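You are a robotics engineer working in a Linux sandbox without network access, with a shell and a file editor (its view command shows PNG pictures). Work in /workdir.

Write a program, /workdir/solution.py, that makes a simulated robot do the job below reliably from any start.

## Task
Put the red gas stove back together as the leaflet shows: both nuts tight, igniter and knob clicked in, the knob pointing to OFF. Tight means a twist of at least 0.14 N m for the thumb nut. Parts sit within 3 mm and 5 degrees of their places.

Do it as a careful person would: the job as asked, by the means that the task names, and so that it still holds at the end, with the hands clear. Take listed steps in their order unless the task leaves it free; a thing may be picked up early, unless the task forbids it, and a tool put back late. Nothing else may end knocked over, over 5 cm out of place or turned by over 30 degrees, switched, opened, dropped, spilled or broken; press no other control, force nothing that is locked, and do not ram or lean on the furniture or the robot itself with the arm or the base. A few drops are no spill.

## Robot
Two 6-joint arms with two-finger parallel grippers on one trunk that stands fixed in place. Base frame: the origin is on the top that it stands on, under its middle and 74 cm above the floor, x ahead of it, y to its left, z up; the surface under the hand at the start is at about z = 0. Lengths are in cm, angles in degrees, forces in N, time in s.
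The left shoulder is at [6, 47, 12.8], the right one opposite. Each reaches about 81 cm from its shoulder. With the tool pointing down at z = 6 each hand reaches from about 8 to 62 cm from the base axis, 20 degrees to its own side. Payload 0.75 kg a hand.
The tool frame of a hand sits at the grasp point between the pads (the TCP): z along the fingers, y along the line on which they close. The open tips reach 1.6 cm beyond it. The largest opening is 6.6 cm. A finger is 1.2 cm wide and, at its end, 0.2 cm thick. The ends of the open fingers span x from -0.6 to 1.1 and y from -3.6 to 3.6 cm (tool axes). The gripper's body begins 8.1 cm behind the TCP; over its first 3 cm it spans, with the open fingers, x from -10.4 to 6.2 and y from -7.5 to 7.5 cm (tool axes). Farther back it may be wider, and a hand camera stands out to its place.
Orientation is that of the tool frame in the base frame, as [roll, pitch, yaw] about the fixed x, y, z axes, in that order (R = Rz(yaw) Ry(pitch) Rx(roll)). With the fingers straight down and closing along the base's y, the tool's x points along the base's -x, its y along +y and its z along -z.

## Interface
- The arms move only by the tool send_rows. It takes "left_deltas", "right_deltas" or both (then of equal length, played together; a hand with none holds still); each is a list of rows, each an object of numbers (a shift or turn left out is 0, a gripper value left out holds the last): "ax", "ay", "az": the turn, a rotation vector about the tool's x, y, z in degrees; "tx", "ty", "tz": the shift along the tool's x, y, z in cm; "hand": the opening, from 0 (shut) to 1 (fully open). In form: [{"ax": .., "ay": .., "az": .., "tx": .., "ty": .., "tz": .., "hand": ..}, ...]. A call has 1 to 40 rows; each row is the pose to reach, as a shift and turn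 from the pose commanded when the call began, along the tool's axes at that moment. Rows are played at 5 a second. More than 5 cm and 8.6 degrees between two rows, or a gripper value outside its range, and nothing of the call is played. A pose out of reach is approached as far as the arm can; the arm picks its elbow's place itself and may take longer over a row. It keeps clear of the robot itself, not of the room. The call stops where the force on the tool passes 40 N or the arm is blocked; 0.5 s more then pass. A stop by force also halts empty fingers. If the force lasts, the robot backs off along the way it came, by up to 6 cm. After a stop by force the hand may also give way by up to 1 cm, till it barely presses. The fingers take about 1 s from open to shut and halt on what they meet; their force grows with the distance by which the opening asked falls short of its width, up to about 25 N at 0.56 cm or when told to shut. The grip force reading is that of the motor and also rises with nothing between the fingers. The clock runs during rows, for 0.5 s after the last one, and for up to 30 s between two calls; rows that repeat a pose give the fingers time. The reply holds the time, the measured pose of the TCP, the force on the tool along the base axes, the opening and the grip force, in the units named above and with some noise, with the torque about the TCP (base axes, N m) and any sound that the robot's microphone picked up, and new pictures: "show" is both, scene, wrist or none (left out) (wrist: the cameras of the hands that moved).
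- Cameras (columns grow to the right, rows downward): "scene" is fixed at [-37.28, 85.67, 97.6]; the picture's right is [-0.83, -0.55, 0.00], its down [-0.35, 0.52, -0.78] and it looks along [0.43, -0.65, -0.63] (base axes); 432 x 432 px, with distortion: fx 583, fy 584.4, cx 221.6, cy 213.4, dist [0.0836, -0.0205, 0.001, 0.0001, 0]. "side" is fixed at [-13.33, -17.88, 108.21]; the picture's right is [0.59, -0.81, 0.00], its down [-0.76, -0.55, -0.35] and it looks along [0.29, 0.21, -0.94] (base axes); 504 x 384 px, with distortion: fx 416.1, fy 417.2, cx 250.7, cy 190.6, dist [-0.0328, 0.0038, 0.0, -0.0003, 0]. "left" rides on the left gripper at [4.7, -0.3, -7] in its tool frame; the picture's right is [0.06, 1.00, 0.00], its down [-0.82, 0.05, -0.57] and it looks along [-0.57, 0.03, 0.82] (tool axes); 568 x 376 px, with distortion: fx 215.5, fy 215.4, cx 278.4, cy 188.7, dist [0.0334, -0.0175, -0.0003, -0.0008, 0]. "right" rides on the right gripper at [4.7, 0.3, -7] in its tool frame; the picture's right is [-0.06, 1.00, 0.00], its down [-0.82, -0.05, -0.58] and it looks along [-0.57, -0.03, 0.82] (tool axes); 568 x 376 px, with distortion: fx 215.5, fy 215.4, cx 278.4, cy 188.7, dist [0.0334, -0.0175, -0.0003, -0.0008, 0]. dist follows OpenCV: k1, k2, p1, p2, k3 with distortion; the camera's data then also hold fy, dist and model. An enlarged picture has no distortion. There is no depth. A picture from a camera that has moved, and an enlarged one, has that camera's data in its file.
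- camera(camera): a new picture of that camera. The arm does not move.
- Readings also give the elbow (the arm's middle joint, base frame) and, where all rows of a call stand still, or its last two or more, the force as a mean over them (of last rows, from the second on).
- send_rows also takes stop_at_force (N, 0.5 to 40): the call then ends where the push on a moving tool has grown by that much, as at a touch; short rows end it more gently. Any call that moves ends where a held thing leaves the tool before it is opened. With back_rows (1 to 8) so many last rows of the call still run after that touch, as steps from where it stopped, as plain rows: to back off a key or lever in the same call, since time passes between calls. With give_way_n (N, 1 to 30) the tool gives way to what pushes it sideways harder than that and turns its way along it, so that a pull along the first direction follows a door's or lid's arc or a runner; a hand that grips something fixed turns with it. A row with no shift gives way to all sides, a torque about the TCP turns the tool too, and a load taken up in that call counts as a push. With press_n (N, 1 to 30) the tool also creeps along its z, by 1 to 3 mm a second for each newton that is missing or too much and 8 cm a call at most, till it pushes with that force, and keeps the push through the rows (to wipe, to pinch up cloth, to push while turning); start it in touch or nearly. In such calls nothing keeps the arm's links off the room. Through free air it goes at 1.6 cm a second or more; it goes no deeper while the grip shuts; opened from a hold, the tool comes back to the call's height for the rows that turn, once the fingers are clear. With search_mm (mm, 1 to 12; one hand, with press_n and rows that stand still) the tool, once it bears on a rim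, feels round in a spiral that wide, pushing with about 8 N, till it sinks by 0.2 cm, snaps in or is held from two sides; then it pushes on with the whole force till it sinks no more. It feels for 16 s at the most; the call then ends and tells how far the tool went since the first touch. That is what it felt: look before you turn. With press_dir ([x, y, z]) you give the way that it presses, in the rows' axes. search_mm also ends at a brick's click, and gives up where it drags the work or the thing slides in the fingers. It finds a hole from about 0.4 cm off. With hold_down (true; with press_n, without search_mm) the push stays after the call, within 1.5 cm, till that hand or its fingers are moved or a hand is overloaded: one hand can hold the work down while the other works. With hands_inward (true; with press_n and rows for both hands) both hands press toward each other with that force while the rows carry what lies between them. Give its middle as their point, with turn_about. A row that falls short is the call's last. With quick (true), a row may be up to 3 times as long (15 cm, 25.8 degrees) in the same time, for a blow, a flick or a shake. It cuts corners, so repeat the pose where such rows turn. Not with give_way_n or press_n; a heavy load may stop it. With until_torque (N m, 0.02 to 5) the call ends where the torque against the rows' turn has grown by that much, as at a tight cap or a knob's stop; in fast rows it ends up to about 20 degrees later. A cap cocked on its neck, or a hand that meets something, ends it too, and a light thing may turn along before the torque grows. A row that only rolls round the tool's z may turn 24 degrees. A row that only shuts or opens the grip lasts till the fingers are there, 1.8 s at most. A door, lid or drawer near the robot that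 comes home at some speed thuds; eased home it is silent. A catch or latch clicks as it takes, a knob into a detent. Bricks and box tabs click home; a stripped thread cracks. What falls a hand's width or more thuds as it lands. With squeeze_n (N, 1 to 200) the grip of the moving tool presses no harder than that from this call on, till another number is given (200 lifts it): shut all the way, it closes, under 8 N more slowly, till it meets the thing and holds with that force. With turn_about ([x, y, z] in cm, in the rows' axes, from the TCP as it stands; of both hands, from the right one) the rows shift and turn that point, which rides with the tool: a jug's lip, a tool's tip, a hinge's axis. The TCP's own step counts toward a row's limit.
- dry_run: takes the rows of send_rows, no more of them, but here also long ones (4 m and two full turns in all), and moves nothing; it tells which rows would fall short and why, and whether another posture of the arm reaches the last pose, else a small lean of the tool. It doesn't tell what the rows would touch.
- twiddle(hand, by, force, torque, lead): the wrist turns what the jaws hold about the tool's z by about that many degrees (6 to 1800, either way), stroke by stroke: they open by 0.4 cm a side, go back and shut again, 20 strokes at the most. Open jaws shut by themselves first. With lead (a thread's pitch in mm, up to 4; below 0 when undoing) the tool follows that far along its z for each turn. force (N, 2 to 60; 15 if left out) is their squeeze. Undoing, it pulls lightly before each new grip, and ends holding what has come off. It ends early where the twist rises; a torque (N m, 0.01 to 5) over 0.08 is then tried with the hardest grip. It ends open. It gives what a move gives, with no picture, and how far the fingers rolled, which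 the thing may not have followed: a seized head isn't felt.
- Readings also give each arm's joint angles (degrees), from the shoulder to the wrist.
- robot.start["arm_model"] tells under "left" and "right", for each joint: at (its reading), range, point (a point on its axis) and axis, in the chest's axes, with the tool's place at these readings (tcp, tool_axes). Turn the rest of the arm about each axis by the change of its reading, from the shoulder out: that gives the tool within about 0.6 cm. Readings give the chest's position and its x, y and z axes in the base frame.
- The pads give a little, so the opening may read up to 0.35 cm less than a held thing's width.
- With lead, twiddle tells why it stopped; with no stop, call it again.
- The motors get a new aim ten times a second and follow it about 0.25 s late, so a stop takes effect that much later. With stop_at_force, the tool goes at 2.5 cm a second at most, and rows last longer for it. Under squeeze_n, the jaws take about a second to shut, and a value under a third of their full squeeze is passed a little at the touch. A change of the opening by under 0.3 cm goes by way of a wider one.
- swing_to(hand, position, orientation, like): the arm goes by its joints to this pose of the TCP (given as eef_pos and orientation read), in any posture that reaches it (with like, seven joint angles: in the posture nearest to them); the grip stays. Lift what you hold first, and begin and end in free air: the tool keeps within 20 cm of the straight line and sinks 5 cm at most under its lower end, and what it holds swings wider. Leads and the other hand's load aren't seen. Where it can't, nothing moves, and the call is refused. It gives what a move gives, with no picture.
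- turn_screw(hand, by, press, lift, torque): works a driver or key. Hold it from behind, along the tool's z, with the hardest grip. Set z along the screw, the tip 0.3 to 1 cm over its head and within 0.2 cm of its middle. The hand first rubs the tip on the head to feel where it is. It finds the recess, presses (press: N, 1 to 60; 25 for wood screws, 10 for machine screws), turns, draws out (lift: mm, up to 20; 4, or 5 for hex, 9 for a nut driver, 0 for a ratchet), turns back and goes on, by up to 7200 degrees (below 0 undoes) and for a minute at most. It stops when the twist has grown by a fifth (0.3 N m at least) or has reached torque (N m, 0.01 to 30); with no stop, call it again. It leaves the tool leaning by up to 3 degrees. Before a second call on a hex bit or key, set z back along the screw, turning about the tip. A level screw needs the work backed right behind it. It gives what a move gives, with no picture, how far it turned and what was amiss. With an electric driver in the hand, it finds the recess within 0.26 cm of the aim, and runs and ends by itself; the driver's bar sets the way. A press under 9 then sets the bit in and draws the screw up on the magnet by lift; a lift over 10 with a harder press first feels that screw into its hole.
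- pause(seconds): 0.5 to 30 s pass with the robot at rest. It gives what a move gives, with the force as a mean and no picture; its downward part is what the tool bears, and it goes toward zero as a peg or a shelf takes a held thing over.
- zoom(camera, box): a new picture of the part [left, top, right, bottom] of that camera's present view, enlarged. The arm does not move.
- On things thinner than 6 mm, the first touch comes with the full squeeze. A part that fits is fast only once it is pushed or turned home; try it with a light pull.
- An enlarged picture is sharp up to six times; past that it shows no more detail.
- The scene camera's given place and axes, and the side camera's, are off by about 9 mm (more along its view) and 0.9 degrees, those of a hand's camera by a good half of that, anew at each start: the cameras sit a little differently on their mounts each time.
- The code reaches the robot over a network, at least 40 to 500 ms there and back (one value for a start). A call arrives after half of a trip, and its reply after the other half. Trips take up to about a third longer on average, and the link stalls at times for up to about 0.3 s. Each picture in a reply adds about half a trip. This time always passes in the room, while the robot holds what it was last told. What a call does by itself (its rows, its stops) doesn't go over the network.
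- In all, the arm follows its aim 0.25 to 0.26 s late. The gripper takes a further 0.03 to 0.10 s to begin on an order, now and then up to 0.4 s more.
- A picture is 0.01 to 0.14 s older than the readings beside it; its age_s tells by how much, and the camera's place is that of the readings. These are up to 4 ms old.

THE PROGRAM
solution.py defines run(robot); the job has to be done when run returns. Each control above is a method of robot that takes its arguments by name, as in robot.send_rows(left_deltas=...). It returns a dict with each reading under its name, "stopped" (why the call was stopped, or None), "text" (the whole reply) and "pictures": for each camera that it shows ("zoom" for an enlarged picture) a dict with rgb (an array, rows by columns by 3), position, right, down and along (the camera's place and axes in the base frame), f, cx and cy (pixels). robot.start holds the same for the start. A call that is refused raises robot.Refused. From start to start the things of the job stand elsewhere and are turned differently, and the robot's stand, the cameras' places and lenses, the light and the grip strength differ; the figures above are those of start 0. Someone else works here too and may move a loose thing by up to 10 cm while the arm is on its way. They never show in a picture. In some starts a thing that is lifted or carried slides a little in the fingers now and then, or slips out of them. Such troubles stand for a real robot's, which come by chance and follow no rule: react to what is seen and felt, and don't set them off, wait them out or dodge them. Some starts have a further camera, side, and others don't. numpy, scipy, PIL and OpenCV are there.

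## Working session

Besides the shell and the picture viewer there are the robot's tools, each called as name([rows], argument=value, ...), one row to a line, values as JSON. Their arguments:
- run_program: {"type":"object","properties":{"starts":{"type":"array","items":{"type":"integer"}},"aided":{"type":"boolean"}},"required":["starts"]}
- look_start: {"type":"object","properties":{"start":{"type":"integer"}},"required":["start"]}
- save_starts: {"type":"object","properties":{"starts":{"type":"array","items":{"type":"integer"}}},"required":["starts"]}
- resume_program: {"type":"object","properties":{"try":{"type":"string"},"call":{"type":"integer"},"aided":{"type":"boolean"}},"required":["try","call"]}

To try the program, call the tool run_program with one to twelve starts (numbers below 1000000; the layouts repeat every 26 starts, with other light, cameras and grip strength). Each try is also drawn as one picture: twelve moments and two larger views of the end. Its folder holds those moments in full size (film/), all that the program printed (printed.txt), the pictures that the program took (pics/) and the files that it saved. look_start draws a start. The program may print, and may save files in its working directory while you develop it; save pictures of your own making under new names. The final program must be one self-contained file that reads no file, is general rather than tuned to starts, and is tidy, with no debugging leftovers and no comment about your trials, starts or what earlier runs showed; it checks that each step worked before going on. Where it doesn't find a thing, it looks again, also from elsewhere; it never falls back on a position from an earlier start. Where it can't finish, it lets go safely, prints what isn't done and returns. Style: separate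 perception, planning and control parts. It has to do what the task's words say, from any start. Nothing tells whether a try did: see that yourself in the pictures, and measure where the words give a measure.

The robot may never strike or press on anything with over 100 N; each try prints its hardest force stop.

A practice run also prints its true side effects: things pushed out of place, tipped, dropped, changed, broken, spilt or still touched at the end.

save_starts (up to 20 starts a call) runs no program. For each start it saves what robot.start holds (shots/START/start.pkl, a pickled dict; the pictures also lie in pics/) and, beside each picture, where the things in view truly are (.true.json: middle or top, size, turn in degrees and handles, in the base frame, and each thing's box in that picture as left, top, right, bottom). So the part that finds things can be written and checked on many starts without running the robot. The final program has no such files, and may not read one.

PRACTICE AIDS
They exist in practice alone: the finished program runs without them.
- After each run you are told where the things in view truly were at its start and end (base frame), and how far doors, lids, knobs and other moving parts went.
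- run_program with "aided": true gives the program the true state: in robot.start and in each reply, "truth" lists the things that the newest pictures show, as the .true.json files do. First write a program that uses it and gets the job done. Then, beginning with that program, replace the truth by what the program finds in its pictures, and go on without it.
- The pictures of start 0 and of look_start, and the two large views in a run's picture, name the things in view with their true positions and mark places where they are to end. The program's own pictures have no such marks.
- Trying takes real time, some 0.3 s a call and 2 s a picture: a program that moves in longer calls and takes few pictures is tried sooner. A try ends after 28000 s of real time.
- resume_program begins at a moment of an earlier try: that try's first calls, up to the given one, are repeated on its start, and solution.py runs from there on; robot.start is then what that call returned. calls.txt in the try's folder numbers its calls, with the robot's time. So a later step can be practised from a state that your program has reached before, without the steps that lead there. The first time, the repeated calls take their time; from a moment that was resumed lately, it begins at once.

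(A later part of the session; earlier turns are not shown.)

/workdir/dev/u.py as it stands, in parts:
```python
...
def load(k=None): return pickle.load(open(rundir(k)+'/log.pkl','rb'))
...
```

```bash
cd /workdir && cat exp/harness.py exp/aid.py exp/e8.py; cat dev/lib.py dev/u.py dev/sh.py
```

```text
# ---- development harness ----
import pickle, time, base64, zlib
np.set_printoptions(precision=2, suppress=True, linewidth=200)
class Logged:
    def __init__(s, robot):
        s._r = robot; s.start = robot.start; s.Refused = robot.Refused; s.log = []; s.tag = ''; s.n = 0; s.state = {}
    def __getattr__(s, name):
        def call(**k):
            r = getattr(s._r, name)(**k); s.n += 1
            s.state.update({a: b for a, b in r.items() if a not in ('pictures', 'truth', 'text')})
            s.log.append(dict(name=name, tag=s.tag, args=k, r=r, state=dict(s.state)))
            return r
        return call
    def save(s): pickle.dump(s.log, open('log.pkl', 'wb'))
def down(p, az=0, tilt=0): return pose(p) @ turn(z=az) @ turn(y=180 - tilt)
def dump(name, fit, scale=1):
    for k, t in enumerate(fit.traces):
        im = t.view.rgb.copy(); uv = t.view.project(apply(fit.frame, t.points)); w = t.match(fit.frame, 1.5)[1]
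        for p, q in zip(uv, w): cv2.circle(im, tuple(int(round(c * 16)) for c in p), 12, (0, 255, 0) if q > .15 else (255, 0, 255), -1, cv2.LINE_AA, 4)
        cv2.imwrite(f'fit_{name}_{k}.png', im[:, :, ::-1])
NAMES={'red stove case':CASE,'burner body':BODY,'drip plate':PLATE,'flame ring':RING,'burner cap':CAP,'pan prong':PRONG,'igniter':IGNITER,'stove knob':KNOB,'thumb nut':NUT,'prong rack':RACK,'parts board':BOARD,'leaflet':LEAFLET}
def true_frame(t):
    k=NAMES[t['name']];F=shift(*t['centre'][:2])@turn(z=t['yaw'])
    if k is CASE: return F@shift(-4.7)
    if k is LEAFLET: return F@turn(z=90)@shift(-9.65)
    if k is BOARD: return F@shift(6)
    if k is RACK: return F@turn(z=90)@shift(-1)
    if k is KNOB: return F@turn(z=-90)
    if k is PRONG: return F@turn(z=180)@shift(-2,0,1.2)
    if k is IGNITER: return F@shift(z=.8)
    if k is NUT and t['tilt']>45: return F@NUT.lying[0]
    return F
def run(robot):
    R=Logged(robot)
    try:
        A=[Arm(R,h) for h in('left','right')];scene=Scene([a.chain.shoulder for a in A])
        def at(a,bearing,r,z,lean=0,roll=0): return hand_pose(a.chain.shoulder*[1,1,0]+r*rotation(bearing*UP)[:,0]+z*UP,bearing+roll,lean)
        for a in A: a.swing(a.solve(at(a,a.joints[0],16,28,-10)))
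        truth=list(robot.start['truth'])
        for a,s in zip(A,(1,-1)):
            R.tag='survey'
            for b in(100,55,10,-35,-80):
                a.follow([a.solve(at(a,s*b,15,29,-14))],opening=6.6,show='wrist');truth+=a.reply['truth']
            for k in(CASE,LEAFLET):
                if not scene.one(k): scene.things+=[Thing(k,true_frame(t)) for t in truth if NAMES[t['name']] is k][:1]
            c=scene.one(CASE).frame[:3,3];d=heading(c-a.chain.shoulder);r=np.hypot(*(c-a.chain.shoulder)[:2]);R.tag='cal'
            for back,roll,lean,z in[(9,0,0,20),(9,75,0,19),(9,-75,0,19),(13,0,25,15)]:
                T=drawn_in(a,at(a,d,r-back,z,lean,roll))
                while clearance(T,6.6,scene.obstacles())<2: T=pose(-rotation(d*UP)[:,0])@T
                a.follow(plan_way(a,T,scene.obstacles()),show='wrist')
            R.tag='park';a.follow(plan_way(a,at(a,s*15,25,22),scene.obstacles()))
    finally: R.save()
import glob,sys,os
from u import *
for f in sorted(glob.glob('/workdir/src/*.py')): exec(compile(open(f).read(),f,'exec'),globals())
def draw(fit_or_traces,frame=None,scale=1):
    out=[]
    trs=fit_or_traces.traces if hasattr(fit_or_traces,'traces') else fit_or_traces
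    frame=fit_or_traces.frame if frame is None else frame
    for t in trs:
        im=cv2.resize(t.view.rgb,None,fx=scale,fy=scale,interpolation=cv2.INTER_CUBIC) if scale!=1 else t.view.rgb.copy()
        uv=t.view.project(apply(frame,t.points));w=t.match(frame,1.5)[1] if hasattr(t,'merit') else np.ones(len(uv))
        for p,k in zip(uv,w):
            cv2.circle(im,tuple(int(round(((c+.5)*scale-.5)*16)) for c in p),16 if scale>1 else 12,(0,255,0) if k>.15 else (255,0,255),-1,cv2.LINE_AA,4)
        out.append(im)
    return out
def rd(run,n):
    import json
    p=json.load(open(rundir(run)+f'/pics/{n}.json'));p={k:np.array(v) if isinstance(v,list) else v for k,v in p.items()};p['rgb']=cv2.imread(rundir(run)+f'/pics/{n}.png')[:,:,::-1].copy();return p
def tool_of(state,h): return pose(state[h+'_eef_pos'],Rotation.from_euler('xyz',state[h+'_orientation'],degrees=True).as_matrix())
def raw_points(solids,eye,step): return np.concatenate([p[2] for s in solids if s.traced for p in s.outline(eye,step)])
def measure(make,D,free,views,frames,others,spread=(3,3,3,6,6,6),rounds=(6,4,3,2),sig=None,verbose=True,group=None):
    """joint fit of dimensions (names in free) and one pose per view"""
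    D=dict(D);D0=dict(D);frames=[f.copy() for f in frames];f0=[f.copy() for f in frames];n=len(free);sig=sig or {}
    for reach in rounds:
        S=make(D);N=n+6*len(views);H=np.zeros((N,N));g=np.zeros(N);trs=[];Js=[]
        Sp=[(make({**D,k:D[k]+1e-3}),make({**D,k:D[k]-1e-3})) for k in free]
        for i,v in enumerate(views):
            t=Trace(v,S,frames[i],others[i]);t.search(frames[i],reach);eye=apply(inverse(frames[i]),v.frame[:3,3]);base=raw_points(S,eye,t.step);J=np.zeros((len(t.points),N));P0=t.points
            for j in range(n):
                for sg,s in zip((1,-1),Sp[j]):
                    q=raw_points(s,eye,t.step)
                    if len(q)==len(base) and np.abs(q-base).max()<.02:
                        t.points=q[t.index];J[:,j]=t.position(frames[i])/1e-3*sg;break
            t.points=P0
            for j in range(6): J[:,n+6*i+j]=t.position(frames[i]@from_vector(np.eye(6)[j]*.01))/.01
            trs.append(t);Js.append(J)
        x=np.zeros(N);pr=np.r_[[1/sig.get(k,.5)**2 for k in free],np.tile(1/np.array(spread,float)**2,len(views))]
        x0=np.r_[[D0[k]-D[k] for k in free],np.concatenate([to_vector(inverse(a)@b) for a,b in zip(frames,f0)])]
        for width in np.geomspace(reach,max(reach/3,.7),6):
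            H=np.diag(pr);g=pr*(x0-x);res=[]
            for t,J in zip(trs,Js):
                gaps=t.offsets-(J@x)[:,None];w=t.merit/(1+(gaps/width)**2)**2;b=w.argmax(1);r=np.arange(len(b));w=w[r,b];gp=np.where(w>0,gaps[r,b],0)
                H=H+(J.T*w)@J;g=g+(J.T*w)@gp;res.append(gp[w>.15])
            x=x+np.linalg.solve(H,g)
        for j,k in enumerate(free): D[k]+=x[j]
        frames=[f@from_vector(x[n+6*i:n+6*i+6]) for i,f in enumerate(frames)]
    sd=np.sqrt(np.diag(np.linalg.inv(H)))
    if verbose: print(' '.join(f'{k}={D[k]:.3f}({sd[j]:.3f})' for j,k in enumerate(free)),'| rms %.2f'%np.concatenate(res).std())
    S=make(D);fits=[fit_pose([v],S,f,spread,o,2) for v,f,o in zip(views,frames,others)]
    return D,fits
def measure2(make,D,free,views,frames,others,group=None,spread=(3,3,3,6,6,6),rounds=(6,4,3,2),sig=None):
    """like measure, but make(D,i) per view and poses shared by group (a common correction in the body's frame)"""
    D=dict(D);D0=dict(D);group=list(range(len(views))) if group is None else group;G=max(group)+1;f0=[f.copy() for f in frames];n=len(free);sig=sig or {};X=np.zeros((G,6))
    spread=np.broadcast_to(np.array(spread,float),(G,6))
    for reach in rounds:
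        frames=[f@from_vector(X[g]) for f,g in zip(f0,group)];N=n+6*G;trs=[];Js=[]
        for i,v in enumerate(views):
            S=make(D,i);t=Trace(v,S,frames[i],others[i]);t.search(frames[i],reach);eye=apply(inverse(frames[i]),v.frame[:3,3]);base=raw_points(S,eye,t.step);J=np.zeros((len(t.points),N));P0=t.points
            for j,k in enumerate(free):
                for sg in (1,-1):
                    q=raw_points(make({**D,k:D[k]+sg*1e-3},i),eye,t.step)
                    if len(q)==len(base) and np.abs(q-base).max()<.02:
                        t.points=q[t.index];J[:,j]=t.position(frames[i])/1e-3*sg;break
            t.points=P0
            for j in range(6): J[:,n+6*group[i]+j]=t.position(f0[i]@from_vector(X[group[i]]+np.eye(6)[j]*.01))/.01
            trs.append(t);Js.append(J)
        x=np.zeros(N);pr=np.r_[[1/sig.get(k,.5)**2 for k in free],1/spread.ravel()**2];x0=np.r_[[D0[k]-D[k] for k in free],-X.ravel()]
        for width in np.geomspace(reach,max(reach/3,.7),6):
            H=np.diag(pr);g=pr*(x0-x);res=[];sup=[]
            for t,J in zip(trs,Js):
                gaps=t.offsets-(J@x)[:,None];w=t.merit/(1+(gaps/width)**2)**2;b=w.argmax(1);r=np.arange(len(b));w=w[r,b];gp=np.where(w>0,gaps[r,b],0)
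                H=H+(J.T*w)@J;g=g+(J.T*w)@gp;res.append(gp[w>.15]);sup.append((w>.15).mean())
            x=x+np.linalg.solve(H,g)
        for j,k in enumerate(free): D[k]+=x[j]
        X+=x[n:].reshape(G,6)
    sd=np.sqrt(np.diag(np.linalg.inv(H)));frames=[f@from_vector(X[g]) for f,g in zip(f0,group)]
    print(' '.join(f'{k}={D[k]:.3f}({sd[j]:.3f})' for j,k in enumerate(free)),'| rms %.2f'%np.concatenate(res).std(),np.round(sup,2))
    fits=[]
    for i,v in enumerate(views):
        t=Trace(v,make(D,i),frames[i],others[i]);t.search(frames[i],2);fits.append(Fit(frames[i],0,0,X[group[i]],[t]))
    return D,fits
exec(open('/workdir/exp/aid.py').read());exec(open('/workdir/exp/layouts.py').read())
ST=pickle.load(open('/workdir/shots/8/start.pkl','rb'))
def chain_of(h): return Chain(ST['arm_model'][h],np.array(ST['chest position']))
def true_things(start): return [Thing(NAMES[t['name']],true_frame(t)) for t in LAYOUTS[start%26][0]]
def cal_views(d,tags=None,raw=False):
    s=int(d.split('start')[1]);L=pickle.load(open(d+'/log.pkl','rb'));T=true_things(s);stove=[t for t in T if t.kind is CASE][0].frame;C=pickle.load(open(d+'/cal.pkl','rb'));out=[]
    for p in pics(L):
        h=p['kind']
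        if tags and p['tag'] not in tags: continue
        off,m,st=C[h];c=chain_of(h);fix=stove@inverse(pose(st[:3,3]*[1,1,0],rotation(yaw_of(st)*UP)));tool=fix@c.forward(c.solve(tool_of(p['state'],h))+off)
        v=View(p,tool@m)
        if raw: v=View(p);tool=tool_of(p['state'],h)
        v.hand=(finger_solids(p['state'][h+'_width']),tool);v.side=h;v.tag=p['tag'];out.append(v)
    return out,T
import pickle,glob,cv2,numpy as np,os,sys
np.set_printoptions(precision=3,suppress=True,linewidth=200)
def rundir(k=None):
    if isinstance(k,str): return glob.glob("/workdir/runs/*"+k)[0]
    ds=sorted(glob.glob('/workdir/runs/*'),key=lambda d:int(os.path.basename(d).split('_')[0]))
    return ds[-1] if k is None else [d for d in ds if int(os.path.basename(d).split('_')[0])==k][0]
def load(k=None): return pickle.load(open(rundir(k)+'/log.pkl','rb'))
def pics(L,tag=None):
    out=[]
    for e in L:
        for c,p in (e['r'].get('pictures') or {}).items():
            if tag is None or e['tag'].startswith(tag): out.append(dict(p,cam=e['args'].get('camera',c),kind=c,tag=e['tag'],state=e['state']))
    return out
def mont(ims,cols,name='a',scale=1,labels=None):
    h=max(i.shape[0] for i in ims);w=max(i.shape[1] for i in ims);rows=-(-len(ims)//cols)
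    M=np.zeros((rows*h,cols*w,3),np.uint8)
    for k,i in enumerate(ims):
        M[k//cols*h:k//cols*h+i.shape[0],k%cols*w:k%cols*w+i.shape[1]]=i if i.ndim==3 else i[...,None]
        if labels: cv2.putText(M,str(labels[k]),(k%cols*w+3,k//cols*h+14),0,.5,(255,0,255),1)
    if scale!=1: M=cv2.resize(M,None,fx=scale,fy=scale,interpolation=cv2.INTER_AREA if scale<1 else cv2.INTER_CUBIC)
    cv2.imwrite(f'/workdir/view/{name}.png',M[:,:,::-1])
def scatter(sets,size=(300,250),title=''):
    im=np.full((size[1],size[0],3),255,np.uint8);A=np.concatenate([np.array(s).reshape(-1,2) for s in sets]);lo,hi=A.min(0)-1e-3,A.max(0)+1e-3
    f=lambda p:(int(10+(p[0]-lo[0])/(hi[0]-lo[0])*(size[0]-20)),int(size[1]-10-(p[1]-lo[1])/(hi[1]-lo[1])*(size[1]-35)))
    cv2.line(im,f((lo[0],0)),f((hi[0],0)),(200,200,200));cv2.line(im,f((0,lo[1])),f((0,hi[1])),(200,200,200))
    for s,c in zip(sets,[(255,0,0),(0,160,0),(0,0,255),(200,120,0),(150,0,150),(0,150,150)]):
        for p in np.array(s).reshape(-1,2): cv2.circle(im,f(p),2,c,-1)
    cv2.putText(im,'%s x %.2f..%.2f y %.2f..%.2f'%(title,lo[0],hi[0],lo[1],hi[1]),(3,13),0,.42,(0,0,0));cv2.rectangle(im,(0,0),size,(0,0,0));return im
from u import *
d=rundir(sys.argv[1]);out=[];lab=[]
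for a in sys.argv[3:]:
    if a.startswith('t:'):
        for p in pics(load(sys.argv[1]),a[2:].rstrip('!')):
            if not a.endswith('!') or p['cam'] in('side','scene'): out.append(p['rgb']);lab.append(p['tag'])
    else:
        for f in sorted(glob.glob(d+'/'+a)): out.append(cv2.imread(f)[:,:,::-1]);lab.append(os.path.basename(f)[:-4])
cols=int(sys.argv[2]);mont(out,cols,'a',scale=min(1,1750/cols/max(i.shape[1] for i in out)),labels=lab)
```

```bash
cd /workdir && ls start0/pics runs view | head -80; cat dev/c1.py dev/d2.py dev/p1.py; python3 -c "
import json;d=json.load(open('shots/8/pics/000_scene.true.json')) if False else None
"; ls shots/8 shots/8/pics; head -c 1500 exp/layouts.py
```

```text
runs:
003_start8
005_start8
006_start8
007_start8
008_start34
008_start8
009_start34
009_start60
009_start8
010_start8
011_start8
012_start104
012_start105
012_start106
012_start107
012_start108
012_start109
012_start110
012_start111
012_start115
012_start120
012_start127
012_start129

start0/pics:
000_left.json
000_left.png
000_right.json
000_right.png
000_scene.json
000_scene.png
000_side.json
000_side.png

view:
a.png
b.png
c.png
p_body.png
p_cap.png
p_ign.png
p_knob.png
p_nut.png
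p_plate.png
p_prong.png
p_ring.png
scene_m.png
side_m.png
from lib import *
import time
from multiprocessing import Pool
def job(d):
    s=int(d.split('start')[1]);L=pickle.load(open(d+'/log.pkl','rb'));T=true_things(s);stove=[t for t in T if t.kind is CASE][0].frame;out={};txt=''
    for h in('left','right'):
        P=[p for p in pics(L) if p['kind']==h];c=chain_of(h);S=[];t0=time.time()
        mount=inverse(tool_of(P[0]['state'],h))@View(P[0]).frame
        m,ff=find_fingers(P,mount,P[0]['state'][h+'_width'])
        for p in P:
            if p['tag']!='cal': continue
            q=c.solve(tool_of(p['state'],h));tool=c.forward(q);v=View(p,tool@m)
            f=best_fit([v],CASE.solids,around(stove,1.2),(2,2,2,4,4,4),[(finger_solids(6.6),tool)],16,enough=.6)
            S.append((q,inverse(v.frame)@f.frame,f))
        off,m2,st,mis=calibrate(c,m,ff,S,stove)
        txt+=f'{s} {h[0]} fing {ff.support:.2f} {to_vector(m@inverse(mount))[:3].round(2)} sup {np.round([x[2].support for x in S],2)} off {off.round(1)} mis {mis.round(1)} st {to_vector(inverse(stove)@st)[[0,1,2,5]].round(2)} {time.time()-t0:.0f}s\n'
        out[h]=(off,m2,st)
    pickle.dump(out,open(d+'/cal.pkl','wb'));return txt
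with Pool(2) as p: print(''.join(p.map(job,sorted(glob.glob('/workdir/runs/012_*')))))
from d1 import *
def job(d):
    V,T=views_of(d);txt=d[-3:];t0=time.time()
    rob=(robot_solids([(6,47,0),(6,-47,0)]),np.eye(4));big=[(t.kind.solids,t.frame) for t in T if t.kind in(CASE,LEAFLET)]
    for known,kinds,step,mid,half in(([rob],(CASE,),1.,(28,0),(44,72)),([rob]+big[:1],(LEAFLET,),1.,(47,0),(30,50)),([rob]+big,(PLATE,RACK,BOARD,BODY,RING,CAP,KNOB,NUT),.5,(28,0),(44,72))):
        C=Chart(V,known,mid,half,step)
        for k in kinds:
            S=filled(k.solids,PRONG.solids,PRONGS_IN_RACK) if k is RACK else filled(k.solids,IGNITER.solids,[IGNITER_IN_BOARD]) if k is BOARD else k.solids
            c=C.candidates(S,np.eye(4),[-10,0,10] if k is LEAFLET else list(np.arange(0,k.period or 1,10 if k is not KNOB else 45)),k.period,4)
            tr=[t.frame for t in T if t.kind is k]
            txt+=f' {k.name[-4:]}:'
            for s,f in c[:3]:
                q,f=verify(V,S,f,known)
                e=min([distance(f[:2,3],t[:2,3]) for t in tr] or [99]);a=abs(wrap(yaw_of(f)-yaw_of(tr[0]),k.period or 1e-3)) if tr else 0
                txt+=f'{s*100:.0f}/{q*100:.0f}'+('*' if e<1 and a<15 else '~' if e<4 or (k is BOARD and e<13) else ' ')
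    return txt+' %.0fs'%(time.time()-t0)
if __name__=='__main__':
    with Pool(2) as p: print('\n'.join(p.map(job,sorted(glob.glob('/workdir/runs/012_*')))))
from lib import *
import time,types
from multiprocessing import Pool
class FakeArm:
    def __init__(s,h): s.side=h;s.chain=chain_of(h);s.offsets=np.zeros(6)
def scene_of(s):
    A=[FakeArm('left'),FakeArm('right')];sc=Scene([a.chain.shoulder for a in A]);sc.things=true_things(s);return sc,A
def lean_of(m): return np.degrees(np.arcsin(-m.grasp[2,0]*-1))
def job(s):
    sc,A=scene_of(s);st=sc.one(CASE);txt='%2d'%s;t0=time.time()
    def do(t,seat,spare=()):
        nonlocal txt;txt+=' '+t.kind.name.split()[-1][:3]+':'
        for k in range(3):
            m=plan_step(sc,A,t,seat,spare)
            if m is None: txt+='FAIL';break
            txt+='%s%d(%.0f)'%(m.arm.side[0].upper(),round(lean_of(m)),m.cost);t.put(m.seat.frame,m.seat.holder)
            if m.seat is seat: break
        t.put(seat.frame,seat.holder)
    do(sc.one(IGNITER),Seat(st,shift(*SOCKET,SOCKET_TOP-1.05)))
    b=sc.one(BODY);do(b,Seat(st,shift(z=BRACKET)))
    for n,sd in zip(sc.all(NUT),STUDS): do(n,Seat(b,shift(*sd,.26),lean=0))
    p=sc.one(PLATE);do(p,Seat(st,shift(z=LEDGE-.2)))
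    r=sc.one(RING);do(r,Seat(b,shift(z=4.3)));do(sc.one(CAP),Seat(r,shift(z=1.24)))
    slots=sorted([Seat(p,S@shift(z=PLATE_TOP)) for S in SLOTS],key=lambda x:-distance(x.frame[:3,3],A[1].chain.shoulder))
    for k,t in enumerate(sc.all(PRONG)): do(t,slots[k],slots[k+1:])
    do(sc.one(KNOB),Seat(st,shift(*SHAFT,RIM+.1)@turn(z=-90)))
    return txt+' %.0fs'%(time.time()-t0)
if __name__=='__main__':
    with Pool(2) as p: print('\n'.join(p.map(job,[int(a) for a in sys.argv[1:]] or range(26))))
shots/8:
pics
start.pkl

shots/8/pics:
000_left.json
000_left.png
000_left.true.json
000_right.json
000_right.png
000_right.true.json
000_scene.json
000_scene.png
000_scene.true.json
000_side.json
000_side.png
000_side.true.json
LAYOUTS={0: ([{'name': 'red stove case', 'centre': [22.0, -0.4, 4.3], 'yaw': 176.0, 'tilt': 0}, {'name': 'burner body', 'centre': [11.7, 21.5, 2.4], 'yaw': 101.0, 'tilt': 0}, {'name': 'drip plate', 'centre': [34.3, 23.7, 1.0], 'yaw': 83.0, 'tilt': 0}, {'name': 'flame ring', 'centre': [17.6, 37.9, 0.9], 'yaw': -160.0, 'tilt': 0}, {'name': 'burner cap', 'centre': [37.5, -43.3, 0.8], 'yaw': 95.0, 'tilt': 0}, {'name': 'pan prong', 'centre': [36.4, -24.3, 3.4], 'yaw': -180.0, 'tilt': 0}, {'name': 'pan prong', 'centre': [36.4, -28.3, 3.4], 'yaw': -180.0, 'tilt': 0}, {'name': 'pan prong', 'centre': [36.4, -32.3, 3.4], 'yaw': -180.0, 'tilt': 0}, {'name': 'pan prong', 'centre': [36.4, -36.3, 3.4], 'yaw': -180.0, 'tilt': 0}, {'name': 'igniter', 'centre': [25.3, -30.9, 3.6], 'yaw': -91.0, 'tilt': 0}, {'name': 'stove knob', 'centre': [18.5, -21.3, 1.4], 'yaw': 19.0, 'tilt': 0}, {'name': 'thumb nut', 'centre': [22.4, -38.0, 0.8], 'yaw': 147.0, 'tilt': 0}, {'name': 'thumb nut', 'centre': [5.2, -19.1, 0.8], 'yaw': -2.0, 'tilt': 0}, {'name': 'prong rack', 'centre': [35.4,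 -30.3, 1.2], 'yaw': -90.0, 'tilt': 0}, {'name': 'parts board', 'centre': [25.4, -24.9, 1.0], 'yaw': -91.0, 'tilt': 0}, {'name': 'leaflet', 'centre': [57.6, 0.4, 13.3], 'yaw': -90.0, 'tilt': 0}], [29.04, 1.07, 24.42, 33.08, -25.63, 28.63]), 1: ([{'name': 'red stove case', 'centre': [28.8, -10.8, 4.3], 'yaw': 85.0, 'tilt': 0}, {'name': 'burner body', 'centre': [9.3, 9.2, 2.4], 'yaw': -3.0, 'tilt': 0}, {'name': 'drip plate', '
```

View /workdir/start0/pics/000_scene.png

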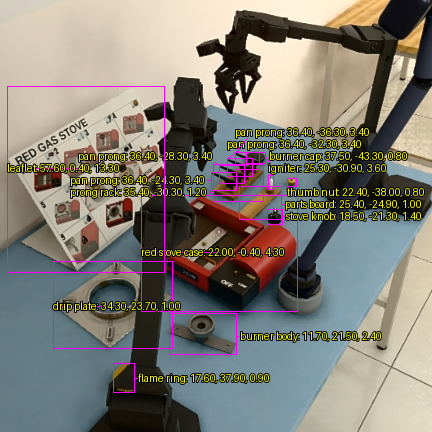

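```bash
cd /workdir && cat exp/proto.py exp/e7.py; cat dev/d1.py; cat runs/011_start8/printed.txt | tail -20; cat runs/010_start8/printed.txt | tail -40
```

```text
STOVE8=shift(33,.2)@turn(z=-90)@shift(-4.7)
PAD=np.array([.3,0,1.1])
def grasp(point,az=0,tilt=0): return down(point,az,tilt)@pose(-PAD)
def up(T,h): return shift(z=h)@T
def cal(R,arm,stove):
    d=heading(stove[:3,3]-arm.chain.shoulder);u=rotation(d*UP)[:,0];c=stove[:3,3];S=[];P=[];case=case_solids()
    for k,(back,az,tilt,z) in enumerate([(9,0,0,20),(9,75,0,19),(9,-75,0,19)]):
        T=down(c-back*u+z*UP,d+az,tilt)
        R.tag='cal';arm.follow(list(np.linspace(arm.joints,arm.solve(T),6)[1:]),show='wrist');p=arm.reply['pictures'][arm.side];P.append(p);v=arm.view(p)
        f=best_fit([v],case,around(stove,1.2),(2,2,2,4,4,4),[(finger_solids(6.6),arm.tool)],16,enough=.6)
        S.append((arm.joints.copy(),inverse(v.frame)@f.frame,f))
    m,ff=find_fingers(P,arm.mount,arm.opening)
    off,m2,st,mis=calibrate(arm.chain,m,ff,S,stove);print('fing %.2f'%ff.support,'off',off,'mis',mis)
    arm.offsets,arm.mount=off,m2;return st
def travel(a,T,safe=17,**k):
    def high(T):
        H=up(T,max(0,safe-T[2,3]));u=unit((H[:3,3]-a.chain.shoulder)*[1,1,0])
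        while a.chain.room(a.chain.solve(H))<2: H=pose(-.5*u)@H
        return H
    A,B=high(a.tool),high(T);path=a.line(a.tool,A,3)+list(np.linspace(a.solve(A),a.solve(B),6)[1:])+a.line(B,T,3)
    a.follow(path,**k)
def park(arm):
    s=1 if arm.side=='left' else -1
    travel(arm,down(arm.chain.shoulder*[1,1,0]+[25,6*s,22],14*s))
def hand(a): return (finger_solids(a.opening),a.tool)
def shown(a): return a.view(a.reply['pictures'][a.side])
N=[0]
def rep(name,f,ref):
    N[0]+=1;dump('%03d_%s'%(N[0],name),f);print(' ',N[0],name,'sup %.2f'%f.support,f.points,to_vector(inverse(ref)@f.frame))
def pick(R,a,name,solids,W,G,gape,above,extra=(),yaw=8,size=6,lift=3):
    R.tag='pick_'+name;print('PICK',name,R.n)
    travel(a,up(W@G,above),opening=gape,show='wrist')
    O=lambda W:[hand(a)]+[(s,W@T) for s,T in extra]
    f=best_fit([shown(a)],solids,around(W,.5),(.6,.6,.1,.3,.3,yaw),O(W),8);rep(name,f,W)
    W=pose((*f.frame[:2,3],W[2,3]),rotation(yaw_of(f.frame)*UP))
    a.move(W@G,.8);ok=a.settle(W@G,PAD,.08);print('  settled',ok,a.error(W@G,PAD))
    f=fit_pose([a.zoom(W[:3,3]+.5*(apply(W@G,PAD)-W[:3,3]),size)],solids,W,(.2,.2,.1,.3,.3,min(yaw,2)),O(W),10);rep(name+'_pre',f,W);H=inverse(a.tool)@f.frame
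    a.grip(0);print('  width',a.opening,a.grip_force,to_vector(H@G))
    a.move(up(a.tool,lift),.4,free=False);print('  lifted',a.opening,a.reply['stopped'])
    return inhand(R,a,name,solids,H,size,yaw=min(yaw,5))
def inhand(R,a,name,solids,H,size,others=(),yaw=5):
    W=a.tool@H;P=pose(apply(inverse(H),PAD))
    f=fit_pose([a.zoom((W[:3,3]+apply(a.tool,PAD))/2,size)],solids,W,(.2,.2,.15,3,3,yaw),[hand(a),*others],12,pivot=P);rep(name+'_held',f,W)
    return inverse(a.tool)@f.frame
def showside(R,a,name,where):
    R.tag='show_'+name;T0=a.tool
    for k,roll in enumerate((0,90)):
        T=down(where,heading(np.array(where)-a.chain.shoulder),60)@turn(z=roll)
        a.follow(list(np.linspace(a.joints,a.solve(T),6)[1:])) if k else travel(a,T)
        v=View(R.start['pictures']['side']);u=v.project(apply(a.tool,(0,0,1.5)));R.zoom(camera='side',box=[int(x) for x in (u[0]-42,u[1]-32,u[0]+42,u[1]+32)])
def sounds(a): return [l for l in a.reply['text'].split('\n') if 'sound' in l or 'heard' in l or 'click' in l]
def insert(R,a,name,solids,H,stove,placed,seat,lead,depth,size,force=0,spin=True):
    """seat: part pose in the stove frame; lead: leading point in the part frame; depth: how far it goes in from first meeting"""
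    R.tag='put_'+name;print('PUT',name,R.n);case=case_solids()
    goal=lambda h:up(stove@seat,h)@inverse(H)
    travel(a,goal(depth+2.5),show='wrist')
    for h in(depth+.3,depth+.3):
        f=fit_pose([shown(a) if a.reply.get('pictures') else a.look()],case,stove,(.3,.3,.2,.5,.5,1),[hand(a),(solids,a.tool@H)]+[(s,stove@T) for s,T in placed],6);rep('stove',f,stove);stove=f.frame
        H=inhand(R,a,name,solids,H,size,[(case,stove)])
        pt=apply(H,lead)
        if np.linalg.norm(a.error(goal(h),pt))>.5: a.move(goal(h),.8)
        ok=a.settle(goal(h),pt,.04);print('  settled',ok,a.error(goal(h),pt))
    a.stroke(-.7,pt,free=False);print('  stroke',a.error(goal(depth),pt),a.reply['left_ft_force' if a.side=='left' else 'right_ft_force'],sounds(a))
    for k in range(6):
        e=a.error(goal(0),pt)[2];a.stroke(-min(max(e,0)+.15,.6),pt,free=False);e2=a.error(goal(0),pt);print('  more',e2,a.reply[a.side+'_ft_force'],sounds(a))
        if e-e2[2]<.1: break
    for F in force or ():
        a.press(F,pt);print('  press',F,a.error(goal(0),pt),a.reply[a.side+'_ft_force'],sounds(a))
    a.look()
    return stove
def release(R,a,gape):
    a.grip(gape);a.move(up(a.tool,4),.6,show='wrist');print('  released',sounds(a))
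def setup(R):
    A={h:Arm(R,h) for h in('left','right')}
    for h,a in A.items(): a.swing(a.solve(down(a.chain.shoulder*[1,1,0]+[25,0,25],0)))
    st={}
    for h in('left','right'):
        st[h]=cal(R,A[h],STOVE8)
        if h=='left': park(A[h])
    return A['left'],A['right'],st
def radial(a,p): return heading(np.array(p)[:2]-a.chain.shoulder[:2])
def run(robot):
    R=Logged(robot)
    try:
        a=Arm(R,'right');sh=a.chain.shoulder*[1,1,0]
        a.swing(a.solve(down(sh+[25,0,25],0)))
        for name,r in(('far',56),('mid',40)):
            u=rotation(-20*UP)[:,0];T=down(sh+r*u+[0,0,12],-20);q=a.solve(T)
            a.swing(q);a.follow([q],hold=2)
            R.tag='hold'+name
            for k in range(6): a.send([a.command]*3)
            qa=a.solve(shift(z=2.5)@T)
            R.tag='rep'+name
            for k in range(8):
                a.send([qa-[0,2,.4,0,0,0]]*3+list(np.linspace(qa,q,4))+[q]*2)
            R.tag='j2'+name
            for k in range(8):
                d=np.array([0,1,0,0,0,0.]);m=np.array([0,0,.4,0,0,0])
                a.send([q-m-4.5*d]*3+[q-m-s*d for s in(2,1.3,.6,0,0,0)])
            R.tag='j5'+name;base=q-[0,1.5,.4,0,0,0]
            for k in range(8):
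                d=np.array([0,0,0,1,1,0.])
                a.send([base-1.2*d]*2+[base-s*d for s in(.8,.4,0,0)])
    finally: R.save()
from lib import *
import time
from multiprocessing import Pool
def views_of(d,tags=None,raw=False):
    V,T=cal_views(d,tags,raw)
    for h in('left','right'):
        t=table_tone([dict(rgb=v.rgb) for v in V if v.side==h and v.tag=='survey'])
        for v in V:
            if v.side==h: v.table=t;v.fingers=[v.hand]
    return V,T
def job(d):
    V,T=views_of(d);txt=d[-3:]+' '+str(V[0].table.round(2))+str(V[-1].table.round(2))+'\n';t0=time.time()
    rob=(robot_solids([(6,47),(6,-47)]),np.eye(4));big=[(t.kind.solids,t.frame) for t in T if t.kind in(CASE,LEAFLET)]
    for known,kinds,step in(([rob],(CASE,LEAFLET),1.),([rob]+big,(PLATE,RACK,BOARD,BODY,RING,CAP,KNOB,NUT),.5)):
        C=Chart(V,known,(28,0),(44,72),step)
        for k in kinds:
            c=C.candidates(k.solids,np.eye(4),list(np.arange(0,k.period or 1,10)) if k is not KNOB else [0],4)
            tr=[t.frame for t in T if t.kind is k]
            txt+=f' {k.name[-5:]}:'
            for s,f in c:
                e=min([distance(f[:2,3],t[:2,3]) for t in tr] or [99]);a=abs(wrap(yaw_of(f)-yaw_of(tr[0]),k.period or 1e-3)) if tr and k is not KNOB else 0
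                txt+=f'{s:.2f}'+('*' if e<2.5 and a<15 else '~' if e<4 or (k is BOARD and e<13) else ' ')
    return txt+' %.0fs'%(time.time()-t0)
if __name__=='__main__':
    with Pool(2) as p: print('\n'.join(p.map(job,sorted(glob.glob('/workdir/runs/012_*')))))
  press 10 [-0.   -0.01  0.02] [-6.9, -11.7, -1.2] ['heard: snap']
  press 15 [-0.   -0.02  0.01] [-6.8, -10.3, 2.1] []
  press 20 [-0.04 -0.07 -0.22] [3.3, 5.7, 7.6] []
  released []
PICK body 47
  9 body sup 0.93 184 [-0.01  0.08  0.02 -0.01  0.04 -1.55]
  settled True [-0.   -0.04  0.05]
  10 body_pre sup 0.83 277 [ 0.01 -0.05  0.08 -0.05  0.02 -0.01]
  width 5.56 32.6 [-0.01  0.04 -0.02  0.19  0.08 -0.1 ]
  lifted 5.56 None
  11 body_held sup 0.84 277 [-0.   -0.01 -0.01 -0.1  -0.11  0.06]
PUT body 53
  12 stove sup 0.74 293 [-0.24  0.19  0.1  -0.15 -0.02 -0.01]
  13 body_held sup 0.79 277 [-0.    0.    0.02  0.03 -0.02 -0.04]
  settled False [-0.04 -0.04 -0.06]
  14 stove sup 0.69 294 [-0.01  0.07 -0.01  0.05 -0.08  0.01]
  15 body_held sup 0.83 277 [-0.   -0.01 -0.01 -0.17  0.03 -0.13]
  settled True [ 0.01 -0.01  0.03]
  stroke [-0.06  0.05 -0.51] [-4.6, 7.9, -4.2] []
  more [-0.08  0.04  0.09] [1.5, -2.0, 3.3] []
  more [-0.09  0.07  0.1 ] [-5.7, 7.7, -3.1] []
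  released []
PICK nut 75
  16 nut sup 0.74 77 [-0.14  0.08  0.06 -0.02 -0.01 -0.  ]
  settled True [ 0.04 -0.02  0.1 ]
  17 nut_pre sup 0.40 310 [ 0.06 -0.02 -0.    0.04  0.07 -0.  ]
  width 2.11 32.5 [-0.03  0.01  0.11 -0.09  0.35  0.  ]
  lifted 2.11 None
  18 nut_held sup 0.43 308 [ 0.18 -0.06 -0.17 -1.76 -2.95 -0.  ]
  19 nut_held sup 0.37 308 [ 0.07 -0.02  0.01 -0.71 -2.7  -0.  ]
PUT nut 88
  20 stove sup 0.59 330 [ 0.4  -0.03  0.   -0.31 -0.11 -0.22]
  21 nut_held sup 0.46 310 [-0.01  0.    0.01 -0.02 -0.69 -0.  ]
  settled False [ 0.01  0.01 -0.06]
  22 stove sup 0.85 227 [ 0.1   0.04 -0.05  0.08 -0.28  0.01]
  23 nut_held sup 0.36 308 [-0.07  0.01 -0.06  0.03  3.21  0.05]
  settled False [ 0.02 -0.05 -0.  ]
  stroke [ 0.12  0.01 -0.39] [2.4, 5.2, -3.7] []
  more [ 0.11 -0.02 -0.17] [-0.2, 0.3, -2.3] []
END 108
```

```bash
cd /workdir && python3 - <<'E'
import pickle,json
s=pickle.load(open('shots/8/start.pkl','rb'))
print(s.keys())
print(s['text'][:3000])
print(json.dumps(json.load(open('shots/8/pics/000_side.true.json')))[:2500])
E
ls runs/012_start104 runs/012_start104/film; head -5 runs/012_start104/calls.txt | cut -c1-400
```

```text
dict_keys(['stopped', 'text', 'time_s', 'left_eef_pos', 'left_orientation', 'left_ft_force', 'left_wrist_torque', 'left_width', 'left_grasp_force', 'left_joint angles', 'left_elbow', 'right_eef_pos', 'right_orientation', 'right_ft_force', 'right_wrist_torque', 'right_width', 'right_grasp_force', 'right_joint angles', 'right_elbow', 'chest position', 'chest axes', 'pictures', 'arm_model'])
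time_s: 0.0
left_eef_pos: [39.69, 46.96, 30.5]
left_orientation: [179.9, -0.7, -179.9]
left_ft_force: [-0.5, 0.1, -0.2]
left_wrist_torque: [0.01, -0.04, -0.05]
left_width: 6.58
left_grasp_force: 0.1
left_joint angles: [0.1, -2.1, 0.0, 77.6, -0.1, 105.2, 0.2]
left_elbow: [10.81, 46.92, 42.74]
right_eef_pos: [37.17, -38.72, 31.01]
right_orientation: [-179.8, -0.4, -180.0]
right_ft_force: [0.0, -0.1, 0.2]
right_wrist_torque: [-0.02, 0.0, -0.01]
right_width: 6.6
right_grasp_force: 0.1
right_joint angles: [15.0, -4.8, 0.0, 79.7, -0.1, 105.5, 14.9]
right_elbow: [9.17, -45.73, 43.2]
chest position: [-0.01, -0.0, 12.78]
chest axes: [[1.0, -0.0002, 0.0], [0.0002, 1.0, 0.0], [0.0, 0.0, 1.0]]
{"time_s": 0.0, "things": [{"name": "red stove case", "centre": [33.0, 0.2, 4.3], "size": [29.6, 22.6, 8.5], "yaw": -90.0, "tilt": 0, "foot_top_z": [0.0, 8.5], "box": [176, 134, 312, 250]}, {"name": "burner body", "centre": [15.5, 29.5, 2.4], "size": [5.6, 14.4, 4.8], "yaw": 28.0, "tilt": 0, "foot_top_z": [0.0, 4.8], "box": [93, 203, 148, 228]}, {"name": "drip plate", "centre": [38.9, 30.2, 1.0], "size": [18.5, 18.5, 2.0], "yaw": -6.0, "tilt": 0, "foot_top_z": [0.0, 2.0], "box": [110, 108, 198, 185]}, {"name": "flame ring", "centre": [14.8, 3.3, 0.9], "size": [5.8, 5.8, 1.7], "yaw": -76.0, "tilt": 0, "foot_top_z": [0.0, 1.7], "box": [199, 242, 222, 265]}, {"name": "burner cap", "centre": [10.6, -10.0, 0.8], "size": [5.6, 5.6, 1.6], "yaw": 152.0, "tilt": 0, "foot_top_z": [0.0, 1.6], "box": [242, 275, 265, 298]}, {"name": "pan prong", "centre": [44.1, -19.5, 3.4], "size": [8.0, 0.3, 4.3], "yaw": 177.0, "tilt": 0, "foot_top_z": [1.2, 5.5], "box": [325, 162, 335, 190]}, {"name": "pan prong", "centre": [43.9, -23.5, 3.4], "size": [8.0, 0.3, 4.3], "yaw": 177.0, "tilt": 0, "foot_top_z": [1.2, 5.5], "box":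 [339, 168, 350, 195]}, {"name": "pan prong", "centre": [43.8, -27.5, 3.4], "size": [8.0, 0.3, 4.3], "yaw": 177.0, "tilt": 0, "foot_top_z": [1.2, 5.5], "box": [353, 172, 365, 200]}, {"name": "pan prong", "centre": [43.6, -31.5, 3.4], "size": [8.0, 0.3, 4.3], "yaw": 177.0, "tilt": 0, "foot_top_z": [1.2, 5.5], "box": [367, 177, 379, 206]}, {"name": "igniter", "centre": [30.8, -32.4, 3.6], "size": [1.2, 1.2, 5.5], "yaw": -106.0, "tilt": 0, "foot_top_z": [0.8, 6.3], "box": [361, 235, 368, 242]}, {"name": "stove knob", "centre": [13.9, -20.9, 1.4], "size": [3.6, 3.6, 2.8], "yaw": -149.0, "tilt": 0, "foot_top_z": [0.0, 2.8], "box": [293, 281, 308, 297]}, {"name": "thumb nut", "centre": [48.1, -6.2, 0.8], "size": [2.2, 2.1, 1.6], "yaw": 138.0, "tilt": 0, "foot_top_z": [0.0, 1.6], "box": [282, 151, 290, 157]}, {"name": "thumb nut", "centre": [19.9, -43.4, 0.8], "size": [2.2, 2.1, 1.6], "yaw": -5.0, "tilt": 0, "foot_top_z": [0.0, 1.6], "box": [389, 291, 400, 301]}, {"name": "parts board", "centre": [32.5, -26.7, 1.0], "size": [17.0, 4.4, 1.9], "yaw": -106.0, "tilt": 0, "foot_top_z": [0.0, 1.9], "box": [310, 205, 374, 255]}, {"name": "prong rack", "centre": [42.9, -25.5, 1.2], "size": [16.0, 7.0, 2.4], "yaw": -93.0, "tilt": 0, "foot_top_z": [0.0, 2.4], "box": [316, 172, 379, 215]}]}
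runs/012_start104:
cal.pkl
calls.txt
film
film.png
log.pkl
pics
printed.txt
solution.py

runs/012_start104/film:
00_0s.png
01_9s.png
02_16s.png
03_22s.png
04_30s.png
05_38s.png
06_45s.png
07_52s.png
08_58s.png
09_63s.png
10_70s.png
11_70s.png
1 2.5 s swing_to
2 4.0 s swing_to
3 9.2 s send_rows
4 11.6 s send_rows
5 14.0 s send_rows
```

```bash
cd /workdir && python3 - <<'E'
import pickle
L=pickle.load(open('runs/010_start8/log.pkl','rb'))
print(L[20]['name'],L[20]['r']['text'])
for e in L:
    if e['name'] in('zoom','camera'): print(e['name'],e['r']['text'],list(e['r'].keys()));break
for e in L:
    if e['name'] in('swing_to',): print(e['name'],e['r']['text']);break
L=pickle.load(open('runs/009_start8/log.pkl','rb'))
for e in L:
    if e['r'].get('stopped'): print(e['r']['text'][:700]);break
E
cat dev/sh.py >/dev/null; cd dev; python3 sh.py 010_start8 3 'fit_01[789]*' 'fit_02[0-3]*'
```

```text
send_rows time_s: 65.6
left_eef_pos: [31.24, 52.51, 21.91]
left_orientation: [-178.7, 0.1, -166.1]
left_ft_force: [1.2, 0.3, 0.0]
left_wrist_torque: [-0.01, 0.03, 0.0]
left_width: 6.58
left_grasp_force: 0.1
left_joint angles: [-13.3, -19.1, 0.0, 111.4, 1.3, 87.6, 0.4]
left_elbow: [1.71, 45.77, 43.01]
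right_eef_pos: [33.18, 1.41, 9.15]
right_orientation: [179.7, -0.5, -121.4]
right_ft_force: [3.5, 7.9, 0.2]
right_wrist_torque: [0.06, -0.03, 0.01]
right_width: 1.06
right_grasp_force: 32.9
right_joint angles: [60.6, 46.0, 0.0, 44.4, 0.4, 90.2, 1.9]
right_elbow: [18.81, -24.56, 29.52]
right joints allow a turn about the tool's z of: [170.0, -170.0]
chest position: [-0.01, -0.0, 12.78]
chest axes: [[1.0, 0.0, 0.0], [0.0, 1.0, 0.0], [0.0, 0.0, 1.0]]
zoom 2.63 times; it has an f, cx and cy of its own ['stopped', 'text', '2.63 times; it has an f, cx and cy of its own', 'pictures']
swing_to time_s: 1.4
left_eef_pos: [31.3, 47.03, 24.54]
left_orientation: [179.9, -1.4, -179.9]
left_ft_force: [6.9, 0.0, 4.1]
left_wrist_torque: [0.04, 0.17, -0.01]
left_width: 6.58
left_grasp_force: 0.0
left_joint angles: [0.0, -19.1, 0.0, 106.4, -0.1, 94.2, 0.1]
left_elbow: [1.79, 47.03, 43.08]
right_eef_pos: [37.18, -38.71, 31.01]
right_orientation: [-179.8, -0.4, -180.0]
right_ft_force: [0.9, 1.1, 1.8]
right_wrist_torque: [-0.04, 0.17, 0.01]
right_width: 6.6
right_grasp_force: 0.0
right_joint angles: [15.0, -4.8, 0.0, 79.7, -0.1, 105.5, 14.9]
right_elbow: [9.17, -45.73, 43.2]
chest position: [-0.01, -0.0, 12.78]
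chest axes: [[1.0, 0.0, 0.0], [0.0, 1.0, 0.0], [0.0, 0.0, 1.0]]
time_s: 204.1
left_eef_pos: [28.35, 51.65, 1.61]
left_orientation: [-179.1, 1.0, 179.7]
left_ft_force: [-0.5, -0.3, 7.3]
left_wrist_torque: [0.0, -0.04, 0.01]
left_width: 0.66
left_grasp_force: 0.2
left_joint angles: [-12.7, -7.7, 0.0, 144.1, 1.6, 42.9, -14.2]
left_elbow: [7.55, 47.43, 43.42]
right_eef_pos: [31.33, -52.84, 22.17]
right_orientation: [179.4, 0.7, 164.9]
right_ft_force: [0.0, -0.6, -0.7]
right_wrist_torque: [0.04, -0.02, 0.03]
right_width: 6.6
right_grasp_force: 0.1
right_joint angles: [-13.5, -19.2, 0.0, 111.0, 0.6, 87.6, 1.6]
right_elbow: [1.94, -46.11, 43.0]
left joints allow a turn about the tool's z of: [160.0, -190.0]
chest position: [-0.01, -0.0, 12.78]
chest axes: [[1.0
```

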